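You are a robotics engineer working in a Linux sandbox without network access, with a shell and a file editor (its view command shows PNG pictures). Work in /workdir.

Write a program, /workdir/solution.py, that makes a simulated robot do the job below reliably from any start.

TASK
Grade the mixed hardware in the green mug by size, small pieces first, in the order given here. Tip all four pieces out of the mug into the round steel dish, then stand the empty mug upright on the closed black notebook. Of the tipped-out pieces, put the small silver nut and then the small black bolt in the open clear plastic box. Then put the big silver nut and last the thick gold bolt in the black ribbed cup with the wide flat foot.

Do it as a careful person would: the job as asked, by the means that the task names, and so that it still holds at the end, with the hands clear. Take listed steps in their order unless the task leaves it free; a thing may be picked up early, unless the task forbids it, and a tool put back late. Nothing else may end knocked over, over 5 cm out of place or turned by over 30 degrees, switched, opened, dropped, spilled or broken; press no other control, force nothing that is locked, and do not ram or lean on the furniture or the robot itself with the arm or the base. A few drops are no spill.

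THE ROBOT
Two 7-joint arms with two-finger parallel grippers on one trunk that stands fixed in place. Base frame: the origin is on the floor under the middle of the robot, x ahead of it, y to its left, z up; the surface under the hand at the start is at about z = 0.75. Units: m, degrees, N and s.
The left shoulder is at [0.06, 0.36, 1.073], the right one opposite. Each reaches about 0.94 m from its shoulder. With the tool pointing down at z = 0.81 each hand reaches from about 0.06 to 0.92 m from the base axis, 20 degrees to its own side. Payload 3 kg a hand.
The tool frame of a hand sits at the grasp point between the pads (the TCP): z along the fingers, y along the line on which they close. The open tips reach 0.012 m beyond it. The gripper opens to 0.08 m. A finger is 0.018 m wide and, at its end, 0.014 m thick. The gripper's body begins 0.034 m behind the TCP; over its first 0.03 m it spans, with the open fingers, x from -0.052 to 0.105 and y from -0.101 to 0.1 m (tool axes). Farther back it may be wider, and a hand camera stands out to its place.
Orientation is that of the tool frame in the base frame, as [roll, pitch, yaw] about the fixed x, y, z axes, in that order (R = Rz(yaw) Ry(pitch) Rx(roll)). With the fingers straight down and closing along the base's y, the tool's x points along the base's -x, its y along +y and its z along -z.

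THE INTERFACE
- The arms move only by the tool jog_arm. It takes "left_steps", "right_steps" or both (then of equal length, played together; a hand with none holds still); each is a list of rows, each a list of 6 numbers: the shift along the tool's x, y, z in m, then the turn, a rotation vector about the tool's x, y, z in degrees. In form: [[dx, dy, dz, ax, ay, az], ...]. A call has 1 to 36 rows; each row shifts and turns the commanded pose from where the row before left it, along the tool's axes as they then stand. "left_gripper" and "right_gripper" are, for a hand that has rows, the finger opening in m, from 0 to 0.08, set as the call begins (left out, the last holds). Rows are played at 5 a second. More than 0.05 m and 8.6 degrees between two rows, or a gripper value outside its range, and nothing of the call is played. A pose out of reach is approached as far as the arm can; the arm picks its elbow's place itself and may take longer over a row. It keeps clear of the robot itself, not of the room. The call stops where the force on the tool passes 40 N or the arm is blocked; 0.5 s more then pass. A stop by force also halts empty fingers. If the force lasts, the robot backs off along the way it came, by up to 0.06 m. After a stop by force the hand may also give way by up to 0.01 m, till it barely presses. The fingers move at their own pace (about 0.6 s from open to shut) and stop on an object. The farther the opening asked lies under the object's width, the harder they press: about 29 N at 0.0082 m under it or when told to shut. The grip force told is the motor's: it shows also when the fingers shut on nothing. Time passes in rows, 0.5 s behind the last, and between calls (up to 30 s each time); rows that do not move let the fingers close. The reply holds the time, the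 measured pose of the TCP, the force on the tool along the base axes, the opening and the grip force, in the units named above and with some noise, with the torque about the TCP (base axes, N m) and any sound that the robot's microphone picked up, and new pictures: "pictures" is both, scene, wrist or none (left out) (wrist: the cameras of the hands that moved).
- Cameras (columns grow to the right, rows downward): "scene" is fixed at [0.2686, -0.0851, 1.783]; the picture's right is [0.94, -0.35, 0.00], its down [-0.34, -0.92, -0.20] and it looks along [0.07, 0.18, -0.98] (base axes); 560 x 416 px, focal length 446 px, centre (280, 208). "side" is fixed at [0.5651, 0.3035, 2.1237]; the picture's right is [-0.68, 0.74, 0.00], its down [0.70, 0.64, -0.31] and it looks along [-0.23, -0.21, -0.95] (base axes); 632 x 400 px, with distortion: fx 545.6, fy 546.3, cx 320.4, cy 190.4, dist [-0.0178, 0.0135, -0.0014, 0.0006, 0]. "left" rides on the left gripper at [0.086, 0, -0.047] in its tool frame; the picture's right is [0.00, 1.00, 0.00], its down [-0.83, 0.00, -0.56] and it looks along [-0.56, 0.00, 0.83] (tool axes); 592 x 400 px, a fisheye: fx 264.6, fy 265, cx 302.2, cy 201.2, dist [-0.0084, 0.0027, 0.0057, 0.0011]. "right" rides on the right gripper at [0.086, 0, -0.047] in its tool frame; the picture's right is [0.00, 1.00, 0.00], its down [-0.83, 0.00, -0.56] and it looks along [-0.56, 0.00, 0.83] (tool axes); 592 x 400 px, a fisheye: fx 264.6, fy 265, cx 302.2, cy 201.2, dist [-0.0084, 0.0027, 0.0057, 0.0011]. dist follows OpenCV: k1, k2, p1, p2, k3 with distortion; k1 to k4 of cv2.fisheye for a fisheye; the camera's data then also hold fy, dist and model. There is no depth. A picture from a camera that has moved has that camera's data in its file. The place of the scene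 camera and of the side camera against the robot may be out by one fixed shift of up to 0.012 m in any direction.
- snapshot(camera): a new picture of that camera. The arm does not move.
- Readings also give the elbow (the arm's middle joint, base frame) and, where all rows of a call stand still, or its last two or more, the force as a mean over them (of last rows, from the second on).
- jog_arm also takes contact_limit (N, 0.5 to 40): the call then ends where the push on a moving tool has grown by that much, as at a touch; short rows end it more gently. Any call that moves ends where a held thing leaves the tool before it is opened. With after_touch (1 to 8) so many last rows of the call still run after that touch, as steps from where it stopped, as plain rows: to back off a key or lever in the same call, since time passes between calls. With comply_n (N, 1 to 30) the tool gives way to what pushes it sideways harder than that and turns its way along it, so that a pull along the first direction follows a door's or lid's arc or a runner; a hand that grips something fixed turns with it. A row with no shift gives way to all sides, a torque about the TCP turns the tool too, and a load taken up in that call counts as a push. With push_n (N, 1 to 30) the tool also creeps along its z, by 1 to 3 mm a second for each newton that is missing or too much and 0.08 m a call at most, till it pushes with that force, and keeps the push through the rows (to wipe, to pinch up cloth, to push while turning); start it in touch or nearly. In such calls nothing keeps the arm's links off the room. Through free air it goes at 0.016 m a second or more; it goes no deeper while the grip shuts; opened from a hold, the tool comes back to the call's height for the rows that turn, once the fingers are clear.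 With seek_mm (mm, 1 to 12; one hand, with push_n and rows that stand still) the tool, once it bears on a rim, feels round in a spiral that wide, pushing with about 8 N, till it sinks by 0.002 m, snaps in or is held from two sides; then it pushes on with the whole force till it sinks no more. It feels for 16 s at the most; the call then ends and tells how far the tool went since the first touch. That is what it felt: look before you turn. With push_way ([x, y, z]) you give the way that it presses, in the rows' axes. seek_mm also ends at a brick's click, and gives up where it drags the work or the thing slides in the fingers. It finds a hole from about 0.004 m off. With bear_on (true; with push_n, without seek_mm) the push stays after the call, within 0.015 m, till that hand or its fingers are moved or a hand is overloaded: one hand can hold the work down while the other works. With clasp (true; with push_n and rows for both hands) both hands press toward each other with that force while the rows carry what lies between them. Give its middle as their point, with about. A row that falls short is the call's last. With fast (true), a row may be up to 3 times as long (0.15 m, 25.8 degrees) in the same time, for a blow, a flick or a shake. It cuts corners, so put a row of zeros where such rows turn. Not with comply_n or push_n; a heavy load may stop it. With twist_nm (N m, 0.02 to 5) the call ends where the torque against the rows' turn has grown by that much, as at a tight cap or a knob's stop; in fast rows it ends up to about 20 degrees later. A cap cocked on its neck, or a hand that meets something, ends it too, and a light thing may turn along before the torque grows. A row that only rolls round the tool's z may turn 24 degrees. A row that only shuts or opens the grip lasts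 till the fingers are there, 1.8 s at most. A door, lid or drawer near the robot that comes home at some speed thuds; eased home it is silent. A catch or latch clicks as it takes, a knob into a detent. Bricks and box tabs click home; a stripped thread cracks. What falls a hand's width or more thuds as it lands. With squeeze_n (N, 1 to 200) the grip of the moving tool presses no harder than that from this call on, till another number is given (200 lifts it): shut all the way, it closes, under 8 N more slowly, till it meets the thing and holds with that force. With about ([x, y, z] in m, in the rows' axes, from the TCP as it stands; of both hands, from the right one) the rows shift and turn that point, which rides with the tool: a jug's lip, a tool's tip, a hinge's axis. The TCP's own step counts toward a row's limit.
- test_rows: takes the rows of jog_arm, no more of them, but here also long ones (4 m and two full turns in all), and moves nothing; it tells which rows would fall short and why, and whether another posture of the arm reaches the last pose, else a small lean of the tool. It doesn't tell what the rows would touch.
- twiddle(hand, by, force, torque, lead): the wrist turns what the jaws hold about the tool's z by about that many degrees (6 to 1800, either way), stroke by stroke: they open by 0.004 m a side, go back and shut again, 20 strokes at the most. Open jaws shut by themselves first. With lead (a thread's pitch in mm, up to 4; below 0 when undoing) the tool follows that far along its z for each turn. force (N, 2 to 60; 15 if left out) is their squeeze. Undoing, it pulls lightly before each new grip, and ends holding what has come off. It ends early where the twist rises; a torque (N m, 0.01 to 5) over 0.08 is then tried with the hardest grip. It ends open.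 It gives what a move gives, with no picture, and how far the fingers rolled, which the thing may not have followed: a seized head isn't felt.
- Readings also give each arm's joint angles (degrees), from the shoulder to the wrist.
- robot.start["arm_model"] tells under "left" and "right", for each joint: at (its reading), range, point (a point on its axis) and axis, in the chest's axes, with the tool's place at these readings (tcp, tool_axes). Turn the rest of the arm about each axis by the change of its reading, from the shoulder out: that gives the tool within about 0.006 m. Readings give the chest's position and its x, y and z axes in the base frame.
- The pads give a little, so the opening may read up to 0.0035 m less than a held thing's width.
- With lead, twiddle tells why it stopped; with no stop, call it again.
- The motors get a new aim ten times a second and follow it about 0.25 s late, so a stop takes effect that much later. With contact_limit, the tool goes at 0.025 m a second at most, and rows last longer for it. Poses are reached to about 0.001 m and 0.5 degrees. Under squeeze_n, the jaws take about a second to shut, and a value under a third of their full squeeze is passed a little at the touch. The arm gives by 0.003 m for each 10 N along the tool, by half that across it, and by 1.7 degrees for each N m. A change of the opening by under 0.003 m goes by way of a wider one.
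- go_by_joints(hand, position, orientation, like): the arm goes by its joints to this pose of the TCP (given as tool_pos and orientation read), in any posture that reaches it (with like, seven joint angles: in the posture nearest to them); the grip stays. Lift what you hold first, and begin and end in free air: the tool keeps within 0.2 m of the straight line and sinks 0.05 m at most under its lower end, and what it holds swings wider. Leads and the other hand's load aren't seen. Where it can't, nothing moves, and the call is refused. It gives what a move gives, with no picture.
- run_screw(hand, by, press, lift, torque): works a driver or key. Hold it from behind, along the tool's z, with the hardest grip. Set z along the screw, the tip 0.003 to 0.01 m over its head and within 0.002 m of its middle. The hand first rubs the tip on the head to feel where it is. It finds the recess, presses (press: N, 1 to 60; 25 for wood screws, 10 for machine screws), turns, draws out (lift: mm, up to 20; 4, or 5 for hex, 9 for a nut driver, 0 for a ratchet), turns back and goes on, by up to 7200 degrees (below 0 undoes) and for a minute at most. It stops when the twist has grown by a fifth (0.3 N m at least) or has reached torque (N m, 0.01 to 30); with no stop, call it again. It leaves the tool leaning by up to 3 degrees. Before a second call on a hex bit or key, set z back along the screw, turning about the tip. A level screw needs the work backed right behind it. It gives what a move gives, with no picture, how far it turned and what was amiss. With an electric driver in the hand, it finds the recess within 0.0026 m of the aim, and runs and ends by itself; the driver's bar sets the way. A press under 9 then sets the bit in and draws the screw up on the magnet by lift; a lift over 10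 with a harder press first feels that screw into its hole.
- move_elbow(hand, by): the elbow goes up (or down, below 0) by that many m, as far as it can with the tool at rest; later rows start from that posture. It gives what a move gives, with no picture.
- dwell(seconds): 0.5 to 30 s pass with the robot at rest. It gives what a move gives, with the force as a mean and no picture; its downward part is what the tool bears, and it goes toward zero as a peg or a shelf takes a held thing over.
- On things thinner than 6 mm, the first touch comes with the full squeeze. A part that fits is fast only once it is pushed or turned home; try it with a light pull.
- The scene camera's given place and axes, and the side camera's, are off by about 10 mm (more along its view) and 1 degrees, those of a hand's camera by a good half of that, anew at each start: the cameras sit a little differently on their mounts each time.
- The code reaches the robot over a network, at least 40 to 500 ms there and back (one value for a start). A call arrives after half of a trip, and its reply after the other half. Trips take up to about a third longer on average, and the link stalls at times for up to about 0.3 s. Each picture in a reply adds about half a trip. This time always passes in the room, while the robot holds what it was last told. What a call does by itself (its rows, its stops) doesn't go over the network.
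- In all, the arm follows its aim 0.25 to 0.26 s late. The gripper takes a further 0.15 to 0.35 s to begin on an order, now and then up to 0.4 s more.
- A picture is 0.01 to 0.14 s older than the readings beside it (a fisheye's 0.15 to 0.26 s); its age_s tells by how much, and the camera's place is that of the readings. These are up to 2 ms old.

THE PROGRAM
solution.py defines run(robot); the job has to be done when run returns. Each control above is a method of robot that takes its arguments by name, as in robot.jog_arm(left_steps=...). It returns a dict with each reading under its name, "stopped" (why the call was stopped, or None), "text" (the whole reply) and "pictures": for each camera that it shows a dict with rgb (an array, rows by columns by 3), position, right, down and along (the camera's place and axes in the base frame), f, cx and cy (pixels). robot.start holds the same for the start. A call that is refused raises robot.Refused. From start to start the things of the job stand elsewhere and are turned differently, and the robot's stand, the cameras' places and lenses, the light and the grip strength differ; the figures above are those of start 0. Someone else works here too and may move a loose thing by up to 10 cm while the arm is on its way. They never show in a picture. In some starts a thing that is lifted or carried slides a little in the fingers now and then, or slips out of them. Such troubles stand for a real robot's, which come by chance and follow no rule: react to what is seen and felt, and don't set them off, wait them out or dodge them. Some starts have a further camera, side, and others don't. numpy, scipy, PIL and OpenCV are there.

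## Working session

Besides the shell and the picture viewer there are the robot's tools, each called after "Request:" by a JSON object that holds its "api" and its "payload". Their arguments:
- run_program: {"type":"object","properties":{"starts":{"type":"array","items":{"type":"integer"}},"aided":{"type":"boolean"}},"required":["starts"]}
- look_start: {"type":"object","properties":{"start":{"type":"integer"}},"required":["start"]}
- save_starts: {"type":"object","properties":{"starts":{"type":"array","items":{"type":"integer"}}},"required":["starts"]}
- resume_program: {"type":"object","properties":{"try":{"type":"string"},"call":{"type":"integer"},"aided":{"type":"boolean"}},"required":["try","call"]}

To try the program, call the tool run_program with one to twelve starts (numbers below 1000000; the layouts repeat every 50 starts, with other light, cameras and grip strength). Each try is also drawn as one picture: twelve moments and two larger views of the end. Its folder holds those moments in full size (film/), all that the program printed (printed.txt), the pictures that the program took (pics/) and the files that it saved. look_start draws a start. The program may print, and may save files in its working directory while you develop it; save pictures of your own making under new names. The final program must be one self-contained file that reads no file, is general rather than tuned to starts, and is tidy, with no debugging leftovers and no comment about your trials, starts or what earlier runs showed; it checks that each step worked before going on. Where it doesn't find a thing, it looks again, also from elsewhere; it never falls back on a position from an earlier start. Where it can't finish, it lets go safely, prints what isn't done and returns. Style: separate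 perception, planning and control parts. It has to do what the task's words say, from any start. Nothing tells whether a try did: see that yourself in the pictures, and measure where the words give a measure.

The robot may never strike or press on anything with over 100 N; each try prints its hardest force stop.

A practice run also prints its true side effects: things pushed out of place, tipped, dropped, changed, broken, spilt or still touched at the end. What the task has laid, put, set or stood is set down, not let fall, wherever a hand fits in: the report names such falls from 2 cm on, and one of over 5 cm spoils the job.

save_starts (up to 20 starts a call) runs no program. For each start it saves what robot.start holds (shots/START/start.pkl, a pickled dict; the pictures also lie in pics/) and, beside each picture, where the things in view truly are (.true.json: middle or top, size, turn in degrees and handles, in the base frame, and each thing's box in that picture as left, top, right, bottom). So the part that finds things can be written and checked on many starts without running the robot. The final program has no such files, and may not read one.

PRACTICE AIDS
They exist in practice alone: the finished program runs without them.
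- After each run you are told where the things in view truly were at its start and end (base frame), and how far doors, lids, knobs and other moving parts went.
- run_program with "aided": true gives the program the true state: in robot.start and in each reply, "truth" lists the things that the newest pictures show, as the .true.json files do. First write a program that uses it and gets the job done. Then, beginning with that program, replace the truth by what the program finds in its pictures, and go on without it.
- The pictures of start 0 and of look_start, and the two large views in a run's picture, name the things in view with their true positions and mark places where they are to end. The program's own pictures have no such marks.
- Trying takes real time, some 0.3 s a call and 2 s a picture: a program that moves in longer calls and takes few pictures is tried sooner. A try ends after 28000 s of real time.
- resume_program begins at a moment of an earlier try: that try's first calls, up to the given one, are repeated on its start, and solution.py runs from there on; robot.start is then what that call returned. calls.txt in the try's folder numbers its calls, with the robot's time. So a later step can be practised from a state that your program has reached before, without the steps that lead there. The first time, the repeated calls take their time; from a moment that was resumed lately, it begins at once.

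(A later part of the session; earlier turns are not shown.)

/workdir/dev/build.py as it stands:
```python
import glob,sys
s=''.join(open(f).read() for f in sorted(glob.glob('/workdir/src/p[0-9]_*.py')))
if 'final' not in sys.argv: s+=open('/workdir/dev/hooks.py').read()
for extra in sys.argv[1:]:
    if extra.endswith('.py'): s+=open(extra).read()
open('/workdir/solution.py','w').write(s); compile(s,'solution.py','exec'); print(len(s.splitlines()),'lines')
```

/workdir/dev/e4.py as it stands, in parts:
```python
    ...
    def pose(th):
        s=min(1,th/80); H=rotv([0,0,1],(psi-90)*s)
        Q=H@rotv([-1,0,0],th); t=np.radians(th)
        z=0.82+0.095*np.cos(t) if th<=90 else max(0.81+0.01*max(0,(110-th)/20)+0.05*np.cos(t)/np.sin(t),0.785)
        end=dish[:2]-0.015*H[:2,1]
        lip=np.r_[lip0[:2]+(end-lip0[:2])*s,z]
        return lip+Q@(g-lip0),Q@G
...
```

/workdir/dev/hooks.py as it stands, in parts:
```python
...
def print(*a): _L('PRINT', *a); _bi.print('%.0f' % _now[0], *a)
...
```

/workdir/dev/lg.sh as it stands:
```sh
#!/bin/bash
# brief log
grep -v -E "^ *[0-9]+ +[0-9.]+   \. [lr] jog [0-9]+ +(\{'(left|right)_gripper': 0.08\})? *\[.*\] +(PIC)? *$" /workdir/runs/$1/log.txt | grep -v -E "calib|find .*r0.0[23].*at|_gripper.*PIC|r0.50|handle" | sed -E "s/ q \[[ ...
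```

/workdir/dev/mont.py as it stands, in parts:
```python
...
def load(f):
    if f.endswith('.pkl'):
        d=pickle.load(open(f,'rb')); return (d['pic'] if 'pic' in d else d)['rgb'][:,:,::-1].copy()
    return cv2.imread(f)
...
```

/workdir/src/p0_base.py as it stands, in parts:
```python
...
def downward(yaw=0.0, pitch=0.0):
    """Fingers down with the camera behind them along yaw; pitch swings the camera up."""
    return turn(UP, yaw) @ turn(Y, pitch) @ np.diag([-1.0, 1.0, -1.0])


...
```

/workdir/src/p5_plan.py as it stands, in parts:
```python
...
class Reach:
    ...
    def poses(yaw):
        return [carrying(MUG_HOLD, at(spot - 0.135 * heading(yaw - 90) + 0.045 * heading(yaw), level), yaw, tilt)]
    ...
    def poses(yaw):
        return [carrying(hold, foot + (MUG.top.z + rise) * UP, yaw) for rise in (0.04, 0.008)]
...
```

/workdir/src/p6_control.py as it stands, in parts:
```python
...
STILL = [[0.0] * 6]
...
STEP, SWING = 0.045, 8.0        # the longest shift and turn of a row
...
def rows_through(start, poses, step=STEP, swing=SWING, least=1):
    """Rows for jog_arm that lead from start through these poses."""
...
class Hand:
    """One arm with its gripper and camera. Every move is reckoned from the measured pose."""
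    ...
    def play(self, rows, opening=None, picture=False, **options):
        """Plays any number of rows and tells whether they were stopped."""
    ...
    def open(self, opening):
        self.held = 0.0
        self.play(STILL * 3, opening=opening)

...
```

Request:
{"api": "run_program", "payload": {"starts": [27,28,29,30,31,32,33,34], "aided": true}}

```text
start 27: the program ran to its end; ended at 405 s after 111 calls; force stops 0; side effects: none; picture: runs/018_start27/film.png
truly, at the start (base frame, m): mug middle [0.35, -0.198, 0.797], turned -90.0 degrees; steel parts dish middle [0.324, -0.038, 0.771], turned -85.0 degrees; notebook middle [0.588, -0.06, 0.756], turned 12.0 degrees; spares box middle [0.36, 0.234, 0.78], turned -108.0 degrees; short five-millimetre bolt middle [0.331, -0.189, 0.76], turned -85.0 degrees; ten-millimetre nut middle [0.346, -0.162, 0.761], turned -90.0 degrees; ribbed end cap middle [0.727, 0.204, 0.762], turned 97.0 degrees; short eight-millimetre bolt middle [0.371, -0.184, 0.762], turned -90.0 degrees; yellow bolt middle [0.515, -0.24, 0.768], turned -78.0 degrees; yellow nut middle [0.515, -0.24, 0.764], turned -78.0 degrees; big silver bolt middle [0.55, -0.3, 0.771], turned -78.0 degrees; big silver nut middle [0.55, -0.3, 0.765], turned -78.0 degrees; green circuit board middle [0.63, -0.4, 0.76], turned -82.0 degrees; soldering iron middle [0.644, -0.515, 0.793], turned -90.0 degrees; small black pot middle [0.84, 0.123, 0.767], turned -90.0 degrees; vented controller lid middle [0.559, 0.328, 0.784], turned -61.0 degrees
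truly, at the end (base frame, m): mug middle [0.579, -0.072, 0.81], turned -130.0 degrees; steel parts dish middle [0.324, -0.038, 0.771], turned -85.0 degrees; notebook middle [0.588, -0.06, 0.756], turned 12.0 degrees; spares box middle [0.36, 0.234, 0.78], turned -108.0 degrees; short five-millimetre bolt middle [0.352, 0.207, 0.757], turned 78.0 degrees; ten-millimetre nut middle [0.725, 0.198, 0.762], turned -16.0 degrees; ribbed end cap middle [0.727, 0.204, 0.762], turned 97.0 degrees; short eight-millimetre bolt middle [0.726, 0.207, 0.759], turned 163.0 degrees; soldering iron middle [0.644, -0.515, 0.793], turned -90.0 degrees; controller power button middle [0.528, 0.36, 0.768], slid to -0.0 (shut 0.0, open 0.002); vented controller lid middle [0.559, 0.328, 0.784], turned -61.0 degrees; soldering iron cord middle [0.581, -0.601, 0.757]; black controller box middle [0.566, 0.331, 0.766], turned -69.0 degrees; big silver bolt middle [0.55, -0.3, 0.771], turned -78.0 degrees; big silver nut middle [0.55, -0.3, 0.765], turned -78.0 degrees; green circuit board middle [0.63, -0.4, 0.76], turned -82.0 degrees
truly, parts that move: controller power button slides from 0 (shut) to 2 (open) mm: -0 at the start, -0 to -0 on the way, -0 at the end

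start 28: the program ran to its end; ended at 438 s after 106 calls; force stops 0; side effects: none; picture: runs/018_start28/film.png
truly, at the start (base frame, m): mug middle [0.4, -0.248, 0.797], turned -90.0 degrees; steel parts dish middle [0.383, -0.008, 0.771], turned 68.0 degrees; notebook middle [0.611, -0.12, 0.756], turned 90.0 degrees; spares box middle [0.432, 0.356, 0.78], turned 179.0 degrees; short five-millimetre bolt middle [0.381, -0.239, 0.76], turned -85.0 degrees; ten-millimetre nut middle [0.396, -0.212, 0.761], turned -90.0 degrees; ribbed end cap middle [0.544, 0.101, 0.762], turned -126.0 degrees; short eight-millimetre bolt middle [0.421, -0.234, 0.762], turned -90.0 degrees; vented controller lid middle [0.609, 0.278, 0.784], turned -61.0 degrees; black controller box middle [0.616, 0.281, 0.766], turned -69.0 degrees; big silver bolt middle [0.6, -0.35, 0.771], turned -78.0 degrees; big silver nut middle [0.6, -0.35, 0.765], turned -78.0 degrees; soldering iron middle [0.694, -0.565, 0.793], turned -90.0 degrees; yellow bolt middle [0.565, -0.29, 0.768], turned -78.0 degrees; yellow nut middle [0.565, -0.29, 0.764], turned -78.0 degrees; green circuit board middle [0.68, -0.45, 0.76], turned -82.0 degrees
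truly, at the end (base frame, m): mug middle [0.601, -0.124, 0.81], turned -136.0 degrees; steel parts dish middle [0.383, -0.008, 0.771], turned 68.0 degrees; notebook middle [0.611, -0.12, 0.756], turned 90.0 degrees; six-millimetre nut middle [0.432, 0.356, 0.756], turned -44.0 degrees; spares box middle [0.432, 0.356, 0.78], turned 179.0 degrees; short five-millimetre bolt middle [0.406, 0.348, 0.757], turned 14.0 degrees; ten-millimetre nut middle [0.545, 0.104, 0.758], turned 153.0 degrees; ribbed end cap middle [0.544, 0.101, 0.762], turned -126.0 degrees; short eight-millimetre bolt middle [0.549, 0.096, 0.766], turned 147.0 degrees; soldering iron middle [0.694, -0.565, 0.793], turned -90.0 degrees; big silver bolt middle [0.6, -0.35, 0.771], turned -78.0 degrees; big silver nut middle [0.6, -0.35, 0.765], turned -78.0 degrees; yellow bolt middle [0.565, -0.29, 0.768], turned -78.0 degrees; yellow nut middle [0.565, -0.29, 0.764], turned -78.0 degrees; soldering iron cord middle [0.631, -0.651, 0.757]; vented controller lid middle [0.609, 0.278, 0.784], turned -61.0 degrees
truly, parts that move: controller power button slides from 0 (shut) to 2 (open) mm: -0 at the start, -0 to -0 on the way, -0 at the end; touch pad slides from 0 (shut) to 1 (open) mm: -0 at the start, -0 to -0 on the way, -0 at the end

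start 29: the program ran to its end; ended at 417 s after 97 calls; force stops 0; side effects: none; picture: runs/018_start29/film.png
truly, at the start (base frame, m): mug middle [0.35, -0.198, 0.797], turned -90.0 degrees; steel parts dish middle [0.335, -0.002, 0.771], turned 120.0 degrees; notebook middle [0.581, -0.059, 0.756], turned -164.0 degrees; six-millimetre nut middle [0.348, -0.198, 0.759], turned -90.0 degrees; spares box middle [0.36, 0.331, 0.78], turned -95.0 degrees; short five-millimetre bolt middle [0.331, -0.189, 0.76], turned -85.0 degrees; ten-millimetre nut middle [0.346, -0.162, 0.761], turned -90.0 degrees; ribbed end cap middle [0.529, 0.166, 0.762], turned 129.0 degrees; short eight-millimetre bolt middle [0.371, -0.184, 0.762], turned -90.0 degrees; yellow bolt middle [0.515, -0.24, 0.768], turned -78.0 degrees; yellow nut middle [0.515, -0.24, 0.764], turned -78.0 degrees; big silver bolt middle [0.55, -0.3, 0.771], turned -78.0 degrees; big silver nut middle [0.55, -0.3, 0.765], turned -78.0 degrees; vented controller lid middle [0.559, 0.328, 0.784], turned -61.0 degrees; black controller box middle [0.566, 0.331, 0.766], turned -69.0 degrees; green circuit board middle [0.63, -0.4, 0.76], turned -82.0 degrees
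truly, at the end (base frame, m): mug middle [0.572, -0.074, 0.81], turned -128.0 degrees; steel parts dish middle [0.335, -0.002, 0.771], turned 120.0 degrees; notebook middle [0.581, -0.059, 0.756], turned -164.0 degrees; six-millimetre nut middle [0.358, 0.305, 0.756], turned 109.0 degrees; spares box middle [0.36, 0.331, 0.78], turned -95.0 degrees; short five-millimetre bolt middle [0.364, 0.355, 0.757], turned 8.0 degrees; ten-millimetre nut middle [0.528, 0.159, 0.762], turned -7.0 degrees; ribbed end cap middle [0.529, 0.166, 0.762], turned 129.0 degrees; short eight-millimetre bolt middle [0.538, 0.177, 0.76], turned -31.0 degrees; soldering iron middle [0.644, -0.515, 0.793], turned -90.0 degrees; vented controller lid middle [0.559, 0.328, 0.784], turned -61.0 degrees; soldering iron cord middle [0.581, -0.601, 0.757]; black controller box middle [0.566, 0.331, 0.766], turned -69.0 degrees; big silver bolt middle [0.55, -0.3, 0.771], turned -78.0 degrees; big silver nut middle [0.55, -0.3, 0.765], turned -78.0 degrees; long six-millimetre bolt middle [0.645, 0.513, 0.754], turned 110.0 degrees
truly, parts that move: controller power button slides from 0 (shut) to 2 (open) mm: -0 at the start, -0 to -0 on the way, -0 at the end; touch pad slides from 0 (shut) to 1 (open) mm: -0 at the start, -0 to -0 on the way, -0 at the end

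start 30: the program ran to its end; ended at 489 s after 125 calls; force stops 0; side effects: none; picture: runs/018_start30/film.png
truly, at the start (base frame, m): mug middle [0.4, -0.248, 0.797], turned -90.0 degrees; steel parts dish middle [0.377, -0.006, 0.771], turned -173.0 degrees; notebook middle [0.609, -0.138, 0.756], turned 73.0 degrees; six-millimetre nut middle [0.398, -0.248, 0.759], turned -90.0 degrees; spares box middle [0.35, 0.295, 0.78], turned 175.0 degrees; short five-millimetre bolt middle [0.381, -0.239, 0.76], turned -85.0 degrees; ten-millimetre nut middle [0.396, -0.212, 0.761], turned -90.0 degrees; ribbed end cap middle [0.764, 0.098, 0.762], turned 29.0 degrees; short eight-millimetre bolt middle [0.421, -0.234, 0.762], turned -90.0 degrees; yellow bolt middle [0.565, -0.29, 0.768], turned -78.0 degrees; yellow nut middle [0.565, -0.29, 0.764], turned -78.0 degrees; big silver bolt middle [0.6, -0.35, 0.771], turned -78.0 degrees; big silver nut middle [0.6, -0.35, 0.765], turned -78.0 degrees; green circuit board middle [0.68, -0.45, 0.76], turned -82.0 degrees; soldering iron middle [0.694, -0.565, 0.793], turned -90.0 degrees; vented controller lid middle [0.609, 0.278, 0.784], turned -61.0 degrees
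truly, at the end (base frame, m): mug middle [0.601, -0.145, 0.81], turned -136.0 degrees; steel parts dish middle [0.377, -0.006, 0.771], turned -173.0 degrees; notebook middle [0.609, -0.138, 0.756], turned 73.0 degrees; six-millimetre nut middle [0.352, 0.29, 0.759], turned 3.0 degrees; spares box middle [0.35, 0.295, 0.78], turned 175.0 degrees; short five-millimetre bolt middle [0.374, 0.295, 0.757], turned 128.0 degrees; ten-millimetre nut middle [0.762, 0.097, 0.758], turned -102.0 degrees; ribbed end cap middle [0.764, 0.098, 0.762], turned 29.0 degrees; short eight-millimetre bolt middle [0.764, 0.099, 0.766], turned 160.0 degrees; soldering iron middle [0.694, -0.565, 0.793], turned -90.0 degrees; big silver bolt middle [0.6, -0.35, 0.771], turned -78.0 degrees; big silver nut middle [0.6, -0.35, 0.765], turned -78.0 degrees; yellow bolt middle [0.565, -0.29, 0.768], turned -78.0 degrees; yellow nut middle [0.565, -0.29, 0.764], turned -78.0 degrees; vented controller lid middle [0.609, 0.278, 0.784], turned -61.0 degrees; soldering iron cord middle [0.631, -0.651, 0.757]
truly, parts that move: controller power button slides from 0 (shut) to 2 (open) mm: -0 at the start, -0 to -0 on the way, -0 at the end; touch pad slides from 0 (shut) to 1 (open) mm: -0 at the start, -0 to -0 on the way, -0 at the end

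start 31: the program ran to its end; ended at 464 s after 112 calls; force stops 0; side effects: none; picture: runs/018_start31/film.png
truly, at the start (base frame, m): mug middle [0.35, -0.298, 0.797], turned -90.0 degrees; steel parts dish middle [0.284, 0.102, 0.771], turned 179.0 degrees; notebook middle [0.59, -0.173, 0.756], turned -102.0 degrees; spares box middle [0.387, 0.327, 0.78], turned 53.0 degrees; short five-millimetre bolt middle [0.331, -0.289, 0.76], turned -85.0 degrees; ten-millimetre nut middle [0.346, -0.262, 0.761], turned -90.0 degrees; ribbed end cap middle [0.662, -0.011, 0.762], turned 40.0 degrees; short eight-millimetre bolt middle [0.371, -0.284, 0.762], turned -90.0 degrees; big silver bolt middle [0.55, -0.4, 0.771], turned -78.0 degrees; big silver nut middle [0.55, -0.4, 0.765], turned -78.0 degrees; yellow bolt middle [0.515, -0.34, 0.768], turned -78.0 degrees; green circuit board middle [0.63, -0.5, 0.76], turned -82.0 degrees; soldering iron middle [0.644, -0.615, 0.793], turned -90.0 degrees; soldering iron rest middle [0.65, -0.615, 0.778], turned -90.0 degrees
truly, at the end (base frame, m): mug middle [0.578, -0.183, 0.81], turned -139.0 degrees; steel parts dish middle [0.284, 0.102, 0.771], turned 179.0 degrees; notebook middle [0.59, -0.173, 0.756], turned -102.0 degrees; six-millimetre nut middle [0.395, 0.324, 0.759], turned -9.0 degrees; spares box middle [0.387, 0.327, 0.78], turned 53.0 degrees; short five-millimetre bolt middle [0.402, 0.344, 0.757], turned 61.0 degrees; ten-millimetre nut middle [0.663, -0.01, 0.758], turned 103.0 degrees; ribbed end cap middle [0.662, -0.011, 0.762], turned 40.0 degrees; short eight-millimetre bolt middle [0.669, -0.022, 0.759], turned -140.0 degrees; big silver bolt middle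 [0.55, -0.4, 0.771], turned -78.0 degrees; big silver nut middle [0.55, -0.4, 0.765], turned -78.0 degrees; yellow bolt middle [0.515, -0.34, 0.768], turned -78.0 degrees; yellow nut middle [0.515, -0.34, 0.764], turned -78.0 degrees; soldering iron middle [0.644, -0.615, 0.793], turned -90.0 degrees; green circuit board middle [0.63, -0.5, 0.76], turned -82.0 degrees; black controller box cord middle [0.667, 0.478, 0.764]
truly, parts that move: controller power button slides from 0 (shut) to 2 (open) mm: -0 at the start, -0 to -0 on the way, -0 at the end; touch pad slides from 0 (shut) to 1 (open) mm: -0 at the start, -0 to -0 on the way, -0 at the end

start 32: the program ran to its end; ended at 574 s after 151 calls; force stops 0; side effects: none; picture: runs/018_start32/film.png
truly, at the start (base frame, m): mug middle [0.35, -0.248, 0.797], turned -90.0 degrees; steel parts dish middle [0.327, -0.008, 0.771], turned 73.0 degrees; notebook middle [0.556, -0.179, 0.756], turned -86.0 degrees; spares box middle [0.339, 0.309, 0.78], turned 52.0 degrees; short five-millimetre bolt middle [0.331, -0.239, 0.76], turned -85.0 degrees; ten-millimetre nut middle [0.346, -0.212, 0.761], turned -90.0 degrees; ribbed end cap middle [0.791, -0.034, 0.762], turned 113.0 degrees; short eight-millimetre bolt middle [0.371, -0.234, 0.762], turned -90.0 degrees; yellow bolt middle [0.515, -0.29, 0.768], turned -78.0 degrees; big silver bolt middle [0.55, -0.35, 0.771], turned -78.0 degrees; yellow nut middle [0.515, -0.29, 0.764], turned -78.0 degrees; big silver nut middle [0.55, -0.35, 0.765], turned -78.0 degrees; vented controller lid middle [0.559, 0.278, 0.784], turned -61.0 degrees; green circuit board middle [0.63, -0.45, 0.76], turned -82.0 degrees; soldering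 iron middle [0.644, -0.565, 0.793], turned -90.0 degrees; black controller box middle [0.566, 0.281, 0.766], turned -69.0 degrees
truly, at the end (base frame, m): mug middle [0.543, -0.189, 0.81], turned -137.0 degrees; steel parts dish middle [0.327, -0.008, 0.771], turned 73.0 degrees; notebook middle [0.556, -0.179, 0.756], turned -86.0 degrees; spares box middle [0.339, 0.309, 0.78], turned 52.0 degrees; short five-millimetre bolt middle [0.316, 0.297, 0.757], turned -67.0 degrees; ten-millimetre nut middle [0.799, -0.04, 0.758], turned 121.0 degrees; ribbed end cap middle [0.791, -0.034, 0.762], turned 113.0 degrees; short eight-millimetre bolt middle [0.791, -0.032, 0.765], turned -26.0 degrees; soldering iron middle [0.644, -0.565, 0.793], turned -90.0 degrees; big silver bolt middle [0.55, -0.35, 0.771], turned -78.0 degrees; big silver nut middle [0.55, -0.35, 0.765], turned -78.0 degrees; yellow bolt middle [0.515, -0.29, 0.768], turned -78.0 degrees; yellow nut middle [0.515, -0.29, 0.764], turned -78.0 degrees; green circuit board middle [0.63, -0.45, 0.76], turned -82.0 degrees; soldering iron cord middle [0.581, -0.651, 0.757]; vented controller lid middle [0.559, 0.278, 0.784], turned -61.0 degrees
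truly, parts that move: controller power button slides from 0 (shut) to 2 (open) mm: -0 at the start, -0 to -0 on the way, -0 at the end; touch pad slides from 0 (shut) to 1 (open) mm: -0 at the start, -0 to -0 on the way, -0 at the end; space key slides from 0 (shut) to 1 (open) mm: -0 at the start, -0 to -0 on the way, -0 at the end
294 the small black bolt is not in the clear box: the fingers have missed the small black bolt; trying again
330 the small black bolt is not in the clear box: the fingers have missed the small black bolt; trying again

start 33: the program ran to its end; ended at 464 s after 128 calls; force stops 0; side effects: none; picture: runs/018_start33/film.png
truly, at the start (base frame, m): mug middle [0.4, -0.248, 0.797], turned -90.0 degrees; steel parts dish middle [0.344, 0.034, 0.771], turned -151.0 degrees; notebook middle [0.591, -0.16, 0.756], turned -3.0 degrees; six-millimetre nut middle [0.398, -0.248, 0.759], turned -90.0 degrees; spares box middle [0.365, 0.232, 0.78], turned -159.0 degrees; short five-millimetre bolt middle [0.381, -0.239, 0.76], turned -85.0 degrees; ten-millimetre nut middle [0.396, -0.212, 0.761], turned -90.0 degrees; ribbed end cap middle [0.813, 0.181, 0.762], turned -58.0 degrees; short eight-millimetre bolt middle [0.421, -0.234, 0.762], turned -90.0 degrees; yellow bolt middle [0.565, -0.29, 0.768], turned -78.0 degrees; big silver bolt middle [0.6, -0.35, 0.771], turned -78.0 degrees; big silver nut middle [0.6, -0.35, 0.765], turned -78.0 degrees; green circuit board middle [0.68, -0.45, 0.76], turned -82.0 degrees
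truly, at the end (base frame, m): mug middle [0.579, -0.17, 0.81], turned -134.0 degrees; steel parts dish middle [0.344, 0.034, 0.771], turned -150.0 degrees; notebook middle [0.591, -0.16, 0.756], turned -3.0 degrees; six-millimetre nut middle [0.357, 0.22, 0.756], turned -44.0 degrees; spares box middle [0.365, 0.232, 0.78], turned -159.0 degrees; short five-millimetre bolt middle [0.401, 0.241, 0.757], turned -27.0 degrees; ten-millimetre nut middle [0.814, 0.174, 0.758], turned -161.0 degrees; ribbed end cap middle [0.813, 0.181, 0.762], turned -58.0 degrees; short eight-millimetre bolt middle [0.818, 0.192, 0.759], turned 142.0 degrees; soldering iron middle [0.694, -0.565, 0.793], turned -90.0 degrees; big silver bolt middle [0.6, -0.35, 0.771], turned -78.0 degrees; big silver nut middle [0.6, -0.35, 0.765], turned -78.0 degrees; yellow bolt middle [0.565, -0.29, 0.768], turned -78.0 degrees; yellow nut middle [0.565, -0.29, 0.764], turned -78.0 degrees; vented controller lid middle [0.609, 0.278, 0.784], turned -61.0 degrees; soldering iron cord middle [0.631, -0.651, 0.757]
truly, parts that move: controller power button slides from 0 (shut) to 2 (open) mm: -0 at the start, -0 to -0 on the way, -0 at the end; ctrl key slides from 0 (shut) to 1 (open) mm: -0 at the start, -0 to -0 on the way, -0 at the end
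211 the small black bolt is not in the clear box: the fingers have missed the big silver nut; trying again
242 the small black bolt is not in the clear box: the fingers have missed the small black bolt; trying again
400 the thick gold bolt is not in the black cup: the fingers have missed the thick gold bolt; trying again

start 34: the program ran to its end; ended at 503 s after 126 calls; force stops 0; side effects: none; picture: runs/018_start34/film.png
truly, at the start (base frame, m): mug middle [0.4, -0.298, 0.797], turned -90.0 degrees; steel parts dish middle [0.445, -0.024, 0.771], turned 0.0 degrees; notebook middle [0.68, -0.165, 0.756], turned 3.0 degrees; six-millimetre nut middle [0.398, -0.298, 0.759], turned -90.0 degrees; spares box middle [0.384, 0.343, 0.78], turned -97.0 degrees; short five-millimetre bolt middle [0.381, -0.289, 0.76], turned -85.0 degrees; ten-millimetre nut middle [0.396, -0.262, 0.761], turned -90.0 degrees; ribbed end cap middle [0.702, 0.113, 0.762], turned -110.0 degrees; short eight-millimetre bolt middle [0.421, -0.284, 0.762], turned -90.0 degrees; yellow bolt middle [0.565, -0.34, 0.768], turned -78.0 degrees; yellow nut middle [0.565, -0.34, 0.764], turned -78.0 degrees; big silver bolt middle [0.6, -0.4, 0.771], turned -78.0 degrees; big silver nut middle [0.6, -0.4, 0.765], turned -78.0 degrees; vented controller lid middle [0.609, 0.228, 0.784], turned -61.0 degrees; black controller box middle [0.616, 0.231, 0.766], turned -69.0 degrees
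truly, at the end (base frame, m): mug middle [0.67, -0.177, 0.81], turned -138.0 degrees; steel parts dish middle [0.444, -0.025, 0.771], turned -1.0 degrees; notebook middle [0.68, -0.165, 0.756], turned 3.0 degrees; spares box middle [0.384, 0.343, 0.78], turned -97.0 degrees; ten-millimetre nut middle [0.704, 0.112, 0.758], turned 99.0 degrees; ribbed end cap middle [0.702, 0.113, 0.762], turned -110.0 degrees; short eight-millimetre bolt middle [0.705, 0.112, 0.766], turned -81.0 degrees; big silver bolt middle [0.6, -0.4, 0.771], turned -78.0 degrees; big silver nut middle [0.6, -0.4, 0.765], turned -78.0 degrees; yellow bolt middle [0.565, -0.34, 0.768], turned -78.0 degrees; yellow nut middle [0.565, -0.34, 0.764], turned -78.0 degrees; soldering iron middle [0.694, -0.615, 0.793], turned -90.0 degrees; green circuit board middle [0.68, -0.5, 0.76], turned -82.0 degrees
truly, parts that move: controller power button slides from 0 (shut) to 2 (open) mm: -0 at the start, -0 to -0 on the way, -0 at the end; touch pad slides from 0 (shut) to 1 (open) mm: -0 at the start, -0 to -0 on the way, -0 at the end
```

```bash
cd /workdir && for s in 27 32 34; do echo == $s; grep -E "piece clear box" runs/018_start$s/log.txt | cut -c1-170; done; echo; bash dev/lg.sh 018_start33 150 | grep -v -E "find|silhou|inhand" | sed -n 1,140p
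```

```text
== 27
 56 216.9 piece clear box | small silver nut 0.32 tilt 87 at [0.8 0.  5.1] err [-0.8 -1.  -0.5]
 74 276.8 piece clear box | small black bolt 1.10 tilt 98 at [ -7.  -27.1   5.9] err [-0.2 -1.3  2.3]
 74 276.8 piece clear box | small silver nut 0.27 tilt 87 at [ 3.  -1.   5.6] err [-0.2 -1.2  0. ]
== 32
 42 176.3 piece clear box | small silver nut 0.23 tilt 6 at [18.8 18.5  3.1] err [0.  0.5 0.4]
112 425.3 piece clear box | small black bolt 0.98 tilt 90 at [-23.9 -11.4   3.9] err [ 0.5 -0.4  0.3]
112 425.3 piece clear box | small silver nut 0.32 tilt 7 at [17.6 17.8  3.3] err [ 0.  -0.2  0.6]
== 34
 57 236.3 piece clear box | small silver nut 0.31 tilt 87 at [-3.1 -2.   5.3] err [ 0.5 -0.2  0. ]
 75 308.4 piece clear box | small black bolt 1.04 tilt 100 at [-1.7 28.1  5. ] err [0.5 0.9 1.7]
 75 308.4 piece clear box | small silver nut 0.29 tilt 88 at [-3.1 -1.5  7.4] err [0.1 0.3 2.1]

9 . r 8 c: 4.0 [429.1 -211.1 836.8] w35.3 
10 . r 3 g: 0.0 [429.2 -211. 837.3] w6.3 
20 . r 9 c: 4.0 [623.4 -166.5 853.8] w6.2 STOP6
21 . r 3 g: 0.03 [623.5 -166.4 853.9] w30.1 
23 empty True
29 piece small nut 0.27 tilt 88 at [14.5 8.8 5.4] err [0.9 0.2 1. ]
29 piece black bolt 0.87 tilt 91 at [-34.3 18.9 4.4] err [1.1 0.3 1.9]
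29 piece big nut 0.51 tilt 18 at [-17.2 4.4 7.4] err [0.2 0.8 1.9]
29 piece gold bolt 0.86 tilt 92 at [-33.9 -3.1 7.4] err [0.5 1.3 2.9]
29 grasp small nut firm cost 0.9 width 5.4 open 13.5 at [359.8 43.4 777.8] lean 0 0.3s
31 . l 6 c: 3.0 [360.2 41.8 787.8] w13.9 
32 . l 6 c: 3.0 [360.1 43.9 777.5] w13.9 
33 . l 3 g: 0.0 [360. 43.9 777.5] w4.8 
35 release clear box at [-0. -0.1 25.5] tips 13.5 lean 0 2.2s
37 . l 15 c: 3.0 [365. 232. 779.9] w4.8 
38 . l 3 g: 0.0090 [365. 232. 780.] w11.8 
42 piece clear box | small nut 0.29 tilt 5 at [-6.9 -10.1 3. ] err [0.9 0.3 1. ]
47 piece black bolt 0.82 tilt 97 at [-34.2 19. 4.2] err [1.2 0.4 1.7]
47 piece big nut 0.48 tilt 15 at [-17.1 4.1 7.5] err [0.3 0.5 2. ]
47 piece gold bolt 0.85 tilt 96 at [-33.7 -4.1 6.3] err [0.7 0.3 1.8]
47 grasp black bolt None 0.2s
47 grasp big nut cost 5.4 width 18.4 open 29.0 at [337.6 40.2 777.8] lean 0 0.4s
49 . l 6 c: 3.0 [336.2 39.5 788.2] w29.1 
50 . l 7 c: 3.0 [338.8 39.5 777.8] w29.1 
51 . l 3 g: 0.0 [339.1 39.4 778.5] w0.0 
52 . l 3 g: 0.0289 [339.1 39.5 778.5] w28.7 
53 PRINT the black bolt is not in the clear box: the fingers have missed the big nut; trying again
58 piece black bolt 0.93 tilt 87 at [-34.9 20.1 5.1] err [1.5 0.5 2.6]
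58 piece big nut 0.38 tilt 4 at [-25.6 -0.5 5. ] err [0.8 -0.1 1.5]
58 piece gold bolt 0.88 tilt 97 at [-40.8 -8. 7.2] err [1.6 0.4 2.7]
58 grasp black bolt firm cost 4.6 width 4.9 open 14.8 at [309.1 56.8 777.8] lean 0 0.2s
60 . l 6 c: 3.0 [307.8 56.7 786.3] w14.8 
61 . l 6 c: 3.0 [310.3 55.7 784.3] w14.8 STOP4
62 . l 3 g: 0.0147 [310.3 55.7 784.3] w14.8 
63 PRINT the black bolt is not in the clear box: the fingers have missed the small black bolt; trying again
68 piece black bolt 0.94 tilt 88 at [-34.9 19.9 5. ] err [1.5 0.3 2.5]
68 piece big nut 0.45 tilt 4 at [-26.2 -0.6 5.4] err [0.2 -0.2 1.9]
68 piece gold bolt 0.92 tilt 94 at [-41.1 -7.8 7.7] err [1.3 0.6 3.2]
68 grasp black bolt firm cost 5.8 width 8.1 open 11.4 at [303.2 58.5 777.8] lean 0 0.3s
70 . l 6 c: 3.0 [303.3 58.7 788.4] w10.8 
71 . l 7 c: 3.0 [303.2 57.8 778.3] w10.8 
72 . l 3 g: 0.0 [303.2 57.9 778.4] w8.0 
74 release clear box at [31.1 13.9 25.5] tips 13.5 lean 0 1.7s
76 . l 14 c: 3.0 [397.2 244.9 780.2] w8.0 
77 . l 3 g: 0.012 [397.6 244. 780. ] w11.7 
81 piece clear box | black bolt 0.92 tilt 104 at [36.1 9.2 5.8] err [0.7 -0.6 2.8]
81 piece clear box | small nut 0.29 tilt 6 at [-7.8 -10.8 4.9] err [0.8 0.4 2.9]
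86 piece big nut 0.45 tilt 4 at [-26.1 -0.2 4.7] err [0.3 0.2 1.2]
86 piece gold bolt 0.94 tilt 93 at [-41.1 -7.8 6.4] err [1.3 0.6 1.9]
86 grasp big nut firm cost 2.3 width 19.7 open 29.8 at [320.9 37.8 777.8] lean 0 0.3s
88 . l 6 c: 3.0 [321.5 36.7 788.3] w30.2 
89 . l 7 c: 3.0 [321.2 38.2 777.4] w30.2 
90 . l 3 g: 0.0 [321.2 38.2 777.4] w18.9 
92 release black cup at [-4.8 -0.7 34.5] tips 22.5 lean 0 3.2s
94 . l 6 c: 3.0 [809.9 180.2 787.1] w18.9 
95 . l 3 g: 0.0229 [809.8 180.2 786.8] w22.6 
99 piece black cup | big nut 0.54 tilt 9 at [1.2 -6.1 5.4] err [1.2 1.1 1.4]
104 piece gold bolt 0.95 tilt 96 at [-41. -8.1 5.7] err [1.4 0.3 1.2]
104 grasp gold bolt firm cost 4.3 width 8.0 open 14.2 at [304.7 27.7 777.8] lean 0 0.2s
106 . l 5 c: 3.0 [304.7 28.2 791.9] w14.3 
107 . l 8 c: 3.0 [304.2 27.4 782.7] w14.1 STOP7
108 . l 3 g: 0.0142 [303.9 27. 782.8] w14.1 
109 PRINT the gold bolt is not in the black cup: the fingers have missed the thick gold bolt; trying again
114 piece gold bolt 0.96 tilt 93 at [-41.3 -8.1 5.8] err [1.1 1.3 1.4]
114 grasp gold bolt firm cost 4.9 width 16.7 open 26.0 at [315.2 18.4 777.8] lean 0 0.3s
116 . l 6 c: 3.0 [314.3 18.5 791.5] w26.3 
117 . l 8 c: 3.0 [316.8 17.8 777.2] w26.3 
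118 . l 3 g: 0.0 [316.8 17.8 777.2] w14.5 
120 release black cup at [11.9 -4.3 34.9] tips 22.9 lean 6 1.5s
122 . l 6 c: 3.0 [828. 177. 790.1] w14.5 
123 . l 3 g: 0.0185 [828. 177. 790.2] w18.5 
127 piece black cup | gold bolt 1.06 tilt 92 at [3.8 11.3 7.4] err [0.2 0.5 2.5]
127 piece black cup | big nut 0.55 tilt 7 at [0.8 -6.3 5.1] err [1.2 0.9 1.1]
128 END
```

```bash
cd /workdir && cat > dev/t17.py <<'EOF'
import pickle,glob,numpy as np,sys
for d in sorted(glob.glob('/workdir/runs/01[4-9]_*')+glob.glob('/workdir/runs/02*_*')):
    try: S=pickle.load(open(d+'/saved.pkl','rb'))
    except Exception as e: continue
    last={}; out=[]
    for e in S:
        if e[0]!='pic': continue
        for t in e[2].get('truth') or []:
            c=np.array(t['centre']); n=t['name']
            if n in last:
                dd=np.linalg.norm(c-last[n][1])
                small='millimetre' in n
                if (not small and n!='mug' and dd>0.004) or (n=='mug' and dd>0.004 and e[1]<9) or (small and dd>0.004 and 'long' in n):
                    out.append(f"{n}@{last[n][0]}-{e[1]}:{dd*1e3:.0f}")
            last[n]=(e[1],c)
    print(d.split('/')[-1],out)
EOF
python3 dev/t17.py | grep -v "\[\]"; head -c 1500 runs/018_start33/calls.txt; ls runs/018_start33
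```

```text
014_start1 ['long six-millimetre bolt@85-96:351']
014_start10 ['long six-millimetre bolt@73-79:351']
014_start2 ['long six-millimetre bolt@58-100:352', 'long six-millimetre bolt@100-100:352', 'long six-millimetre bolt@100-101:352', 'long six-millimetre bolt@101-101:352', 'long six-millimetre bolt@101-105:352', 'long six-millimetre bolt@105-105:352', 'long six-millimetre bolt@105-106:352', 'long six-millimetre bolt@118-118:352', 'long six-millimetre bolt@118-119:352', 'long six-millimetre bolt@119-119:352', 'long six-millimetre bolt@119-123:352', 'long six-millimetre bolt@123-123:352', 'long six-millimetre bolt@123-124:352', 'long six-millimetre bolt@125-125:352']
014_start3 ['long six-millimetre bolt@105-125:352', 'long six-millimetre bolt@126-126:352', 'long six-millimetre bolt@126-130:352', 'long six-millimetre bolt@132-132:352', 'long six-millimetre bolt@138-143:352', 'long six-millimetre bolt@144-144:352', 'long six-millimetre bolt@144-148:352', 'long six-millimetre bolt@150-150:352']
014_start37 ['long six-millimetre bolt@60-71:351']
015_start11 ['long six-millimetre bolt@82-95:352']
015_start12 ['long six-millimetre bolt@84-129:352', 'long six-millimetre bolt@129-129:352']
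015_start2 ['long six-millimetre bolt@73-112:352', 'long six-millimetre bolt@112-112:352', 'long six-millimetre bolt@112-113:352', 'long six-millimetre bolt@113-113:352', 'long six-millimetre bolt@113-117:352', 'long six-millimetre bolt@119-119:352', 'long six-millimetre bolt@119-130:352', 'long six-millimetre bolt@130-130:352', 'long six-millimetre bolt@130-131:352', 'long six-millimetre bolt@131-131:352', 'long six-millimetre bolt@131-135:352', 'long six-millimetre bolt@136-137:352', 'long six-millimetre bolt@137-137:352']
015_start4 ['steel parts dish@98-103:8', 'long six-millimetre bolt@122-135:352', 'long six-millimetre bolt@154-154:352', 'long six-millimetre bolt@154-158:352']
015_start5 ['long six-millimetre bolt@82-104:352']
015_start8 ['long six-millimetre bolt@70-81:352', 'long six-millimetre bolt@82-82:352', 'long six-millimetre bolt@82-86:352', 'long six-millimetre bolt@86-86:352', 'long six-millimetre bolt@86-87:352', 'long six-millimetre bolt@88-88:352', 'long six-millimetre bolt@88-99:352', 'long six-millimetre bolt@104-104:352', 'long six-millimetre bolt@104-105:352', 'long six-millimetre bolt@106-106:352']
015_start9 ['long six-millimetre bolt@60-105:351']
016_start12 ['long six-millimetre bolt@58-90:352']
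016_start13 ['long six-millimetre bolt@60-71:351']
016_start14 ['long six-millimetre bolt@87-99:352']
016_start15 ['long six-millimetre bolt@60-71:352']
016_start16 ['long six-millimetre bolt@69-81:352', 'long six-millimetre bolt@82-82:352', 'long six-millimetre bolt@82-86:352', 'long six-millimetre bolt@86-86:352', 'long six-millimetre bolt@86-87:352', 'long six-millimetre bolt@100-100:352', 'long six-millimetre bolt@100-104:352', 'long six-millimetre bolt@104-104:352', 'long six-millimetre bolt@104-105:352', 'long six-millimetre bolt@105-106:352']
016_start17 ['steel parts dish@146-152:4', 'long six-millimetre bolt@74-196:352', 'long six-millimetre bolt@201-201:352', 'long six-millimetre bolt@201-214:352']
016_start18 ['long six-millimetre bolt@58-71:352']
016_start19 ['long six-millimetre bolt@0-2:351', 'long six-millimetre bolt@107-124:351']
017_start19 ['long six-millimetre bolt@0-3:351', 'long six-millimetre bolt@97-114:351']
017_start20 ['long six-millimetre bolt@60-71:351']
017_start21 ['long six-millimetre bolt@66-71:351', 'long six-millimetre bolt@78-83:351', 'long six-millimetre bolt@83-89:351']
017_start22 ['long six-millimetre bolt@59-72:351', 'long six-millimetre bolt@73-73:351', 'long six-millimetre bolt@73-77:351', 'long six-millimetre bolt@77-77:351', 'long six-millimetre bolt@77-78:351', 'long six-millimetre bolt@97-97:351']
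017_start23 ['long six-millimetre bolt@59-71:351']
017_start24 ['long six-millimetre bolt@58-71:351']
017_start25 ['long six-millimetre bolt@60-71:351']
017_start26 ['long six-millimetre bolt@0-2:352', 'long six-millimetre bolt@116-127:352']
018_start27 ['long six-millimetre bolt@74-85:351']
018_start28 ['long six-millimetre bolt@60-72:352', 'long six-millimetre bolt@72-72:352', 'long six-millimetre bolt@72-76:352', 'long six-millimetre bolt@99-99:352', 'long six-millimetre bolt@99-103:352']
018_start29 ['long six-millimetre bolt@60-71:352', 'long six-millimetre bolt@72-72:352', 'long six-millimetre bolt@72-76:352', 'long six-millimetre bolt@78-78:352', 'long six-millimetre bolt@78-89:352', 'long six-millimetre bolt@90-90:352', 'long six-millimetre bolt@90-94:352', 'long six-millimetre bolt@94-94:352', 'long six-millimetre bolt@94-95:352']
018_start30 ['long six-millimetre bolt@74-99:352']
018_start31 ['long six-millimetre bolt@75-86:352']
018_start32 ['long six-millimetre bolt@110-123:352']
018_start33 ['long six-millimetre bolt@80-92:351']
018_start34 ['long six-millimetre bolt@75-100:351']
1 2.2 s jog_arm
2 4.9 s jog_arm
3 7.8 s jog_arm
4 10.9 s jog_arm
5 13.8 s jog_arm
6 47.1 s jog_arm
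7 50.9 s jog_arm
8 54.9 s jog_arm
9 57.2 s jog_arm
10 58.8 s jog_arm
11 60.2 s jog_arm
12 62.9 s jog_arm
13 67.6 s jog_arm
14 75.3 s jog_arm
15 82.0 s jog_arm
16 84.0 s jog_arm
17 87.0 s jog_arm
18 89.3 s jog_arm
19 95.2 s jog_arm
20 97.0 s jog_arm
21 98.5 s jog_arm
22 99.7 s jog_arm
23 102.7 s jog_arm
24 107.1 s jog_arm
25 111.8 s jog_arm
26 115.1 s jog_arm
27 118.3 s jog_arm
28 121.5 s jog_arm
29 124.8 s jog_arm
30 137.3 s jog_arm
31 139.2 s jog_arm
32 140.9 s jog_arm
33 143.2 s jog_arm
34 144.4 s jog_arm
35 147.1 s jog_arm
36 153.8 s jog_arm
37 157.5 s jog_arm
38 159.5 s jog_arm
39 161.8 s jog_arm
40 165.0 s jog_arm
41 169.0 s jog_arm
42 173.0 s jog_arm
43 179.8 s jog_arm
44 183.1 s jog_arm
45 186.3 s jog_arm
46 189.5 s jog_arm
47 192.7 s jog_arm
48 201.3 s jog_arm
49 203.2 s jog_arm
50 205.1 s jog_arm
51 207.7 s jog_arm
52 209.4 s jog_arm
53 210.6 s jog_arm
54 212.5 s jog_arm
55 215.8 s jog_arm
56 219.0 s jog_arm
57 222.2 s jog_arm
58 225.4 s jog_arm
59 236.6 s jog_arm
60 238.5 s jog_arm
61 239.8 s jog_arm
62 241.0 s jog_arm
63 242.0 s jog_arm
64 245.5 s jog_arm
65 248.8 s jog_arm
66 252.0 s jog_arm
67 255.2 s jog_arm
68 258.4 s jog_arm
69 271.3 s jog_arm
70 273.1 s jog_arm
71 275.1 s jog_arm
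72 276.7 s jog_arm
73 277.8 s jog_arm
74 280.6 s jog_arm
75 286.5 s jog_arm
76 290.0 s jog_arm
77 291.3 s jog_arm
78 293.1 s jog_arm
79 295.5 s jog_arm
80 299.5 s jog_arm
81 303.5 s jogcalls.txt
film
film.png
log.txt
pics
printed.txt
saved.pkl
solution.py
```

```bash
cd /workdir && cat > dev/e9.py <<'EOF'

def _exp(robot):
    hand = Hand(robot, "left")
    cmd = [hand.pose[0].copy(), hand.pose[1].copy()]
    f = open('exp.txt', 'w')
    def go(tag, poses, step=STEP, rest=0, **k):
        rows = rows_through(tuple(cmd), poses, step) + STILL * rest if poses else STILL * rest
        hand.play(rows, **k)
        if poses: cmd[:] = poses[-1]
        _bi.print(tag, np.round((hand.pose[0] - cmd[0]) * 1e3, 1), np.round(Rotation.from_matrix(hand.pose[1] @ cmd[1].T).as_rotvec(degrees=True), 1), file=f, flush=True)
    for (x, y), yaw in (((0.31, 0.057), -60), ((0.34, 0.04), 20), ((0.40, -0.02), -120), ((0.36, 0.0), -30)):
        ax = downward(yaw)
        go('arrive', [(np.array([x, y, 0.95]), ax)], rest=3)
        go(' still', None, rest=3)
        go(' down', [(np.array([x, y, 0.92]), ax)], 0.005, rest=1, contact_limit=3.0)
        go(' down2', [(np.array([x, y, 0.91]), ax)], 0.002, contact_limit=3.0)
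        go(' still', None, rest=3)
        go(' still', None, rest=10)
        go(' down3', [(np.array([x, y, 0.90]), ax)], 0.002, contact_limit=3.0)
        go(' x+1', [(np.array([x + 0.001, y, 0.90]), ax)], rest=1)
        go(' x+1', [(np.array([x + 0.002, y, 0.90]), ax)], rest=1)
        go(' x-1', [(np.array([x + 0.001, y, 0.90]), ax)], rest=1)
        go(' y+1', [(np.array([x + 0.001, y + 0.001, 0.90]), ax)], rest=1)
        go(' y-2', [(np.array([x + 0.001, y - 0.001, 0.90]), ax)], rest=1)
        go(' up', [(np.array([x, y, 0.95]), ax)], 0.012)
_run = _exp
EOF
python3 dev/build.py dev/e9.py
```

```text
1689 lines
```

Request:
{"api": "run_program", "payload": {"starts": [33], "aided": true}}

```text
start 33: the program ran to its end; ended at 81 s after 52 calls; force stops 0; side effects: none; picture: runs/019_start33/film.png
truly, at the start (base frame, m): mug middle [0.4, -0.248, 0.797], turned -90.0 degrees; steel parts dish middle [0.344, 0.034, 0.771], turned -151.0 degrees; notebook middle [0.591, -0.16, 0.756], turned -3.0 degrees; six-millimetre nut middle [0.398, -0.248, 0.759], turned -90.0 degrees; spares box middle [0.365, 0.232, 0.78], turned -159.0 degrees; short five-millimetre bolt middle [0.381, -0.239, 0.76], turned -85.0 degrees; ten-millimetre nut middle [0.396, -0.212, 0.761], turned -90.0 degrees; ribbed end cap middle [0.813, 0.181, 0.762], turned -58.0 degrees; short eight-millimetre bolt middle [0.421, -0.234, 0.762], turned -90.0 degrees; yellow bolt middle [0.565, -0.29, 0.768], turned -78.0 degrees; big silver bolt middle [0.6, -0.35, 0.771], turned -78.0 degrees; big silver nut middle [0.6, -0.35, 0.765], turned -78.0 degrees; green circuit board middle [0.68, -0.45, 0.76], turned -82.0 degrees
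truly, at the end (base frame, m): mug middle [0.4, -0.248, 0.797], turned -90.0 degrees; steel parts dish middle [0.344, 0.034, 0.771], turned -151.0 degrees; notebook middle [0.591, -0.16, 0.756], turned -3.0 degrees; six-millimetre nut middle [0.398, -0.248, 0.759], turned -90.0 degrees; spares box middle [0.365, 0.232, 0.78], turned -159.0 degrees; short five-millimetre bolt middle [0.381, -0.239, 0.76], turned -85.0 degrees; ten-millimetre nut middle [0.396, -0.212, 0.761], turned -90.0 degrees; ribbed end cap middle [0.813, 0.181, 0.762], turned -58.0 degrees; short eight-millimetre bolt middle [0.421, -0.234, 0.762], turned -90.0 degrees; yellow bolt middle [0.565, -0.29, 0.768], turned -78.0 degrees; big silver bolt middle [0.6, -0.35, 0.771], turned -78.0 degrees; big silver nut middle [0.6, -0.35, 0.765], turned -78.0 degrees; vented controller lid middle [0.609, 0.278, 0.784], turned -61.0 degrees; black controller box middle [0.616, 0.281, 0.766], turned -69.0 degrees; green circuit board middle [0.68, -0.45, 0.76], turned -82.0 degrees
```

```bash
cd /workdir && cat runs/$(ls runs | tail -1)/exp.txt; python3 dev/build.py
```

```text
arrive [-0.3  0.8  0.9] [-0.1 -0.3 -0.2]
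 still [-0.3  0.8  0.9] [-0.1 -0.3 -0.2]
 down [ 0.4 -0.2  0.2] [-0.1 -0.3 -0.2]
 down2 [-0.8 -0.4 -0.6] [ 0.  -0.2 -0.2]
 still [-0.7 -0.5 -0.4] [-0.1 -0.3 -0.2]
 still [-0.8 -0.5 -0.4] [-0.1 -0.3 -0.2]
 down3 [ 0.6 -0.4 -0.9] [ 0.  -0.2 -0.2]
 x+1 [ 0.9 -0.3 -1.1] [-0.1 -0.3 -0.2]
 x+1 [ 1.3 -0.2 -0.9] [-0.1 -0.3 -0.2]
 x-1 [ 0.9 -0.6  0.2] [-0.1 -0.3 -0.2]
 y+1 [ 0.8  0.1 -1.1] [-0.1 -0.3 -0.2]
 y-2 [ 0.3 -0.3 -1. ] [-0.1 -0.3 -0.2]
 up [ 0.  -1.5  0.7] [-0.1 -0.3 -0.2]
arrive [0.6 0.5 0.1] [ 0.  -0.1  0. ]
 still [0.5 0.5 0.1] [ 0.  -0.1  0. ]
 down [ 0.3  0.5 -0.2] [ 0.  -0.1  0. ]
 down2 [-0.4 -0.6  0.3] [ 0.  -0.1  0. ]
 still [-0.4 -0.5  0.4] [ 0.  -0.1  0. ]
 still [-0.4 -0.5  0.4] [ 0.  -0.1  0. ]
 down3 [-1.1  0.2 -0.3] [ 0.  -0.1  0. ]
 x+1 [-0.7  0.3 -0.2] [ 0.  -0.1  0. ]
 x+1 [-0.1  0.4 -0.3] [ 0.  -0.1  0. ]
 x-1 [-0.1  1.2 -1.1] [ 0.  -0.1  0. ]
 y+1 [-0.6 -0.7 -1.1] [ 0.  -0.1  0. ]
 y-2 [-0.3  0.  -1. ] [ 0.  -0.1  0. ]
 up [-0.1 -0.9 -0.3] [ 0.  -0.1  0. ]
arrive [-0.4 -0.5 -1.4] [0.1 0.  0.1]
 still [-0.4 -0.5 -1.4] [0.1 0.  0.1]
 down [-1.   0.6 -0.8] [0.1 0.  0.1]
 down2 [-1.   0.1 -1.2] [0.1 0.  0.1]
 still [-1.   0.1 -1.2] [0.1 0.  0.1]
 still [-1.   0.1 -1.2] [0.1 0.  0.1]
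 down3 [-0.8  1.1 -1.6] [0.2 0.1 0.1]
 x+1 [-0.9  0.6 -1.6] [0.1 0.  0.1]
 x+1 [-0.5  0.6 -1.8] [0.1 0.  0.1]
 x-1 [-0.5  1.3 -0.6] [0.1 0.  0.1]
 y+1 [-0.5  0.3 -0.7] [0.1 0.  0.1]
 y-2 [-1.1 -0.3 -0.8] [0.1 0.  0.1]
 up [-0.4  0.4 -1.2] [0.1 0.  0.1]
arrive [ 0.4  0.3 -0.8] [ 0.1 -0.3 -0.3]
 still [ 0.4  0.3 -0.8] [ 0.1 -0.3 -0.3]
 down [-1.2  0.4 -1.5] [ 0.1 -0.3 -0.3]
 down2 [-0.4  1.1 -1.6] [ 0.1 -0.3 -0.3]
 still [-0.5  1.1 -1.5] [ 0.1 -0.3 -0.3]
 still [-0.5  1.1 -1.5] [ 0.1 -0.3 -0.3]
 down3 [-0.1 -0.2 -0.4] [ 0.1 -0.3 -0.3]
 x+1 [-1.   0.  -1.4] [ 0.1 -0.3 -0.3]
 x+1 [-1.1  0.9 -1.2] [ 0.1 -0.3 -0.3]
 x-1 [-0.8  0.1 -1.5] [ 0.1 -0.3 -0.3]
 y+1 [-1.1  0.6 -1.3] [ 0.1 -0.3 -0.3]
 y-2 [-0.9  1.3 -1.6] [ 0.1 -0.3 -0.3]
 up [-0.9  0.7 -2. ] [ 0.1 -0.3 -0.3]
1663 lines
```

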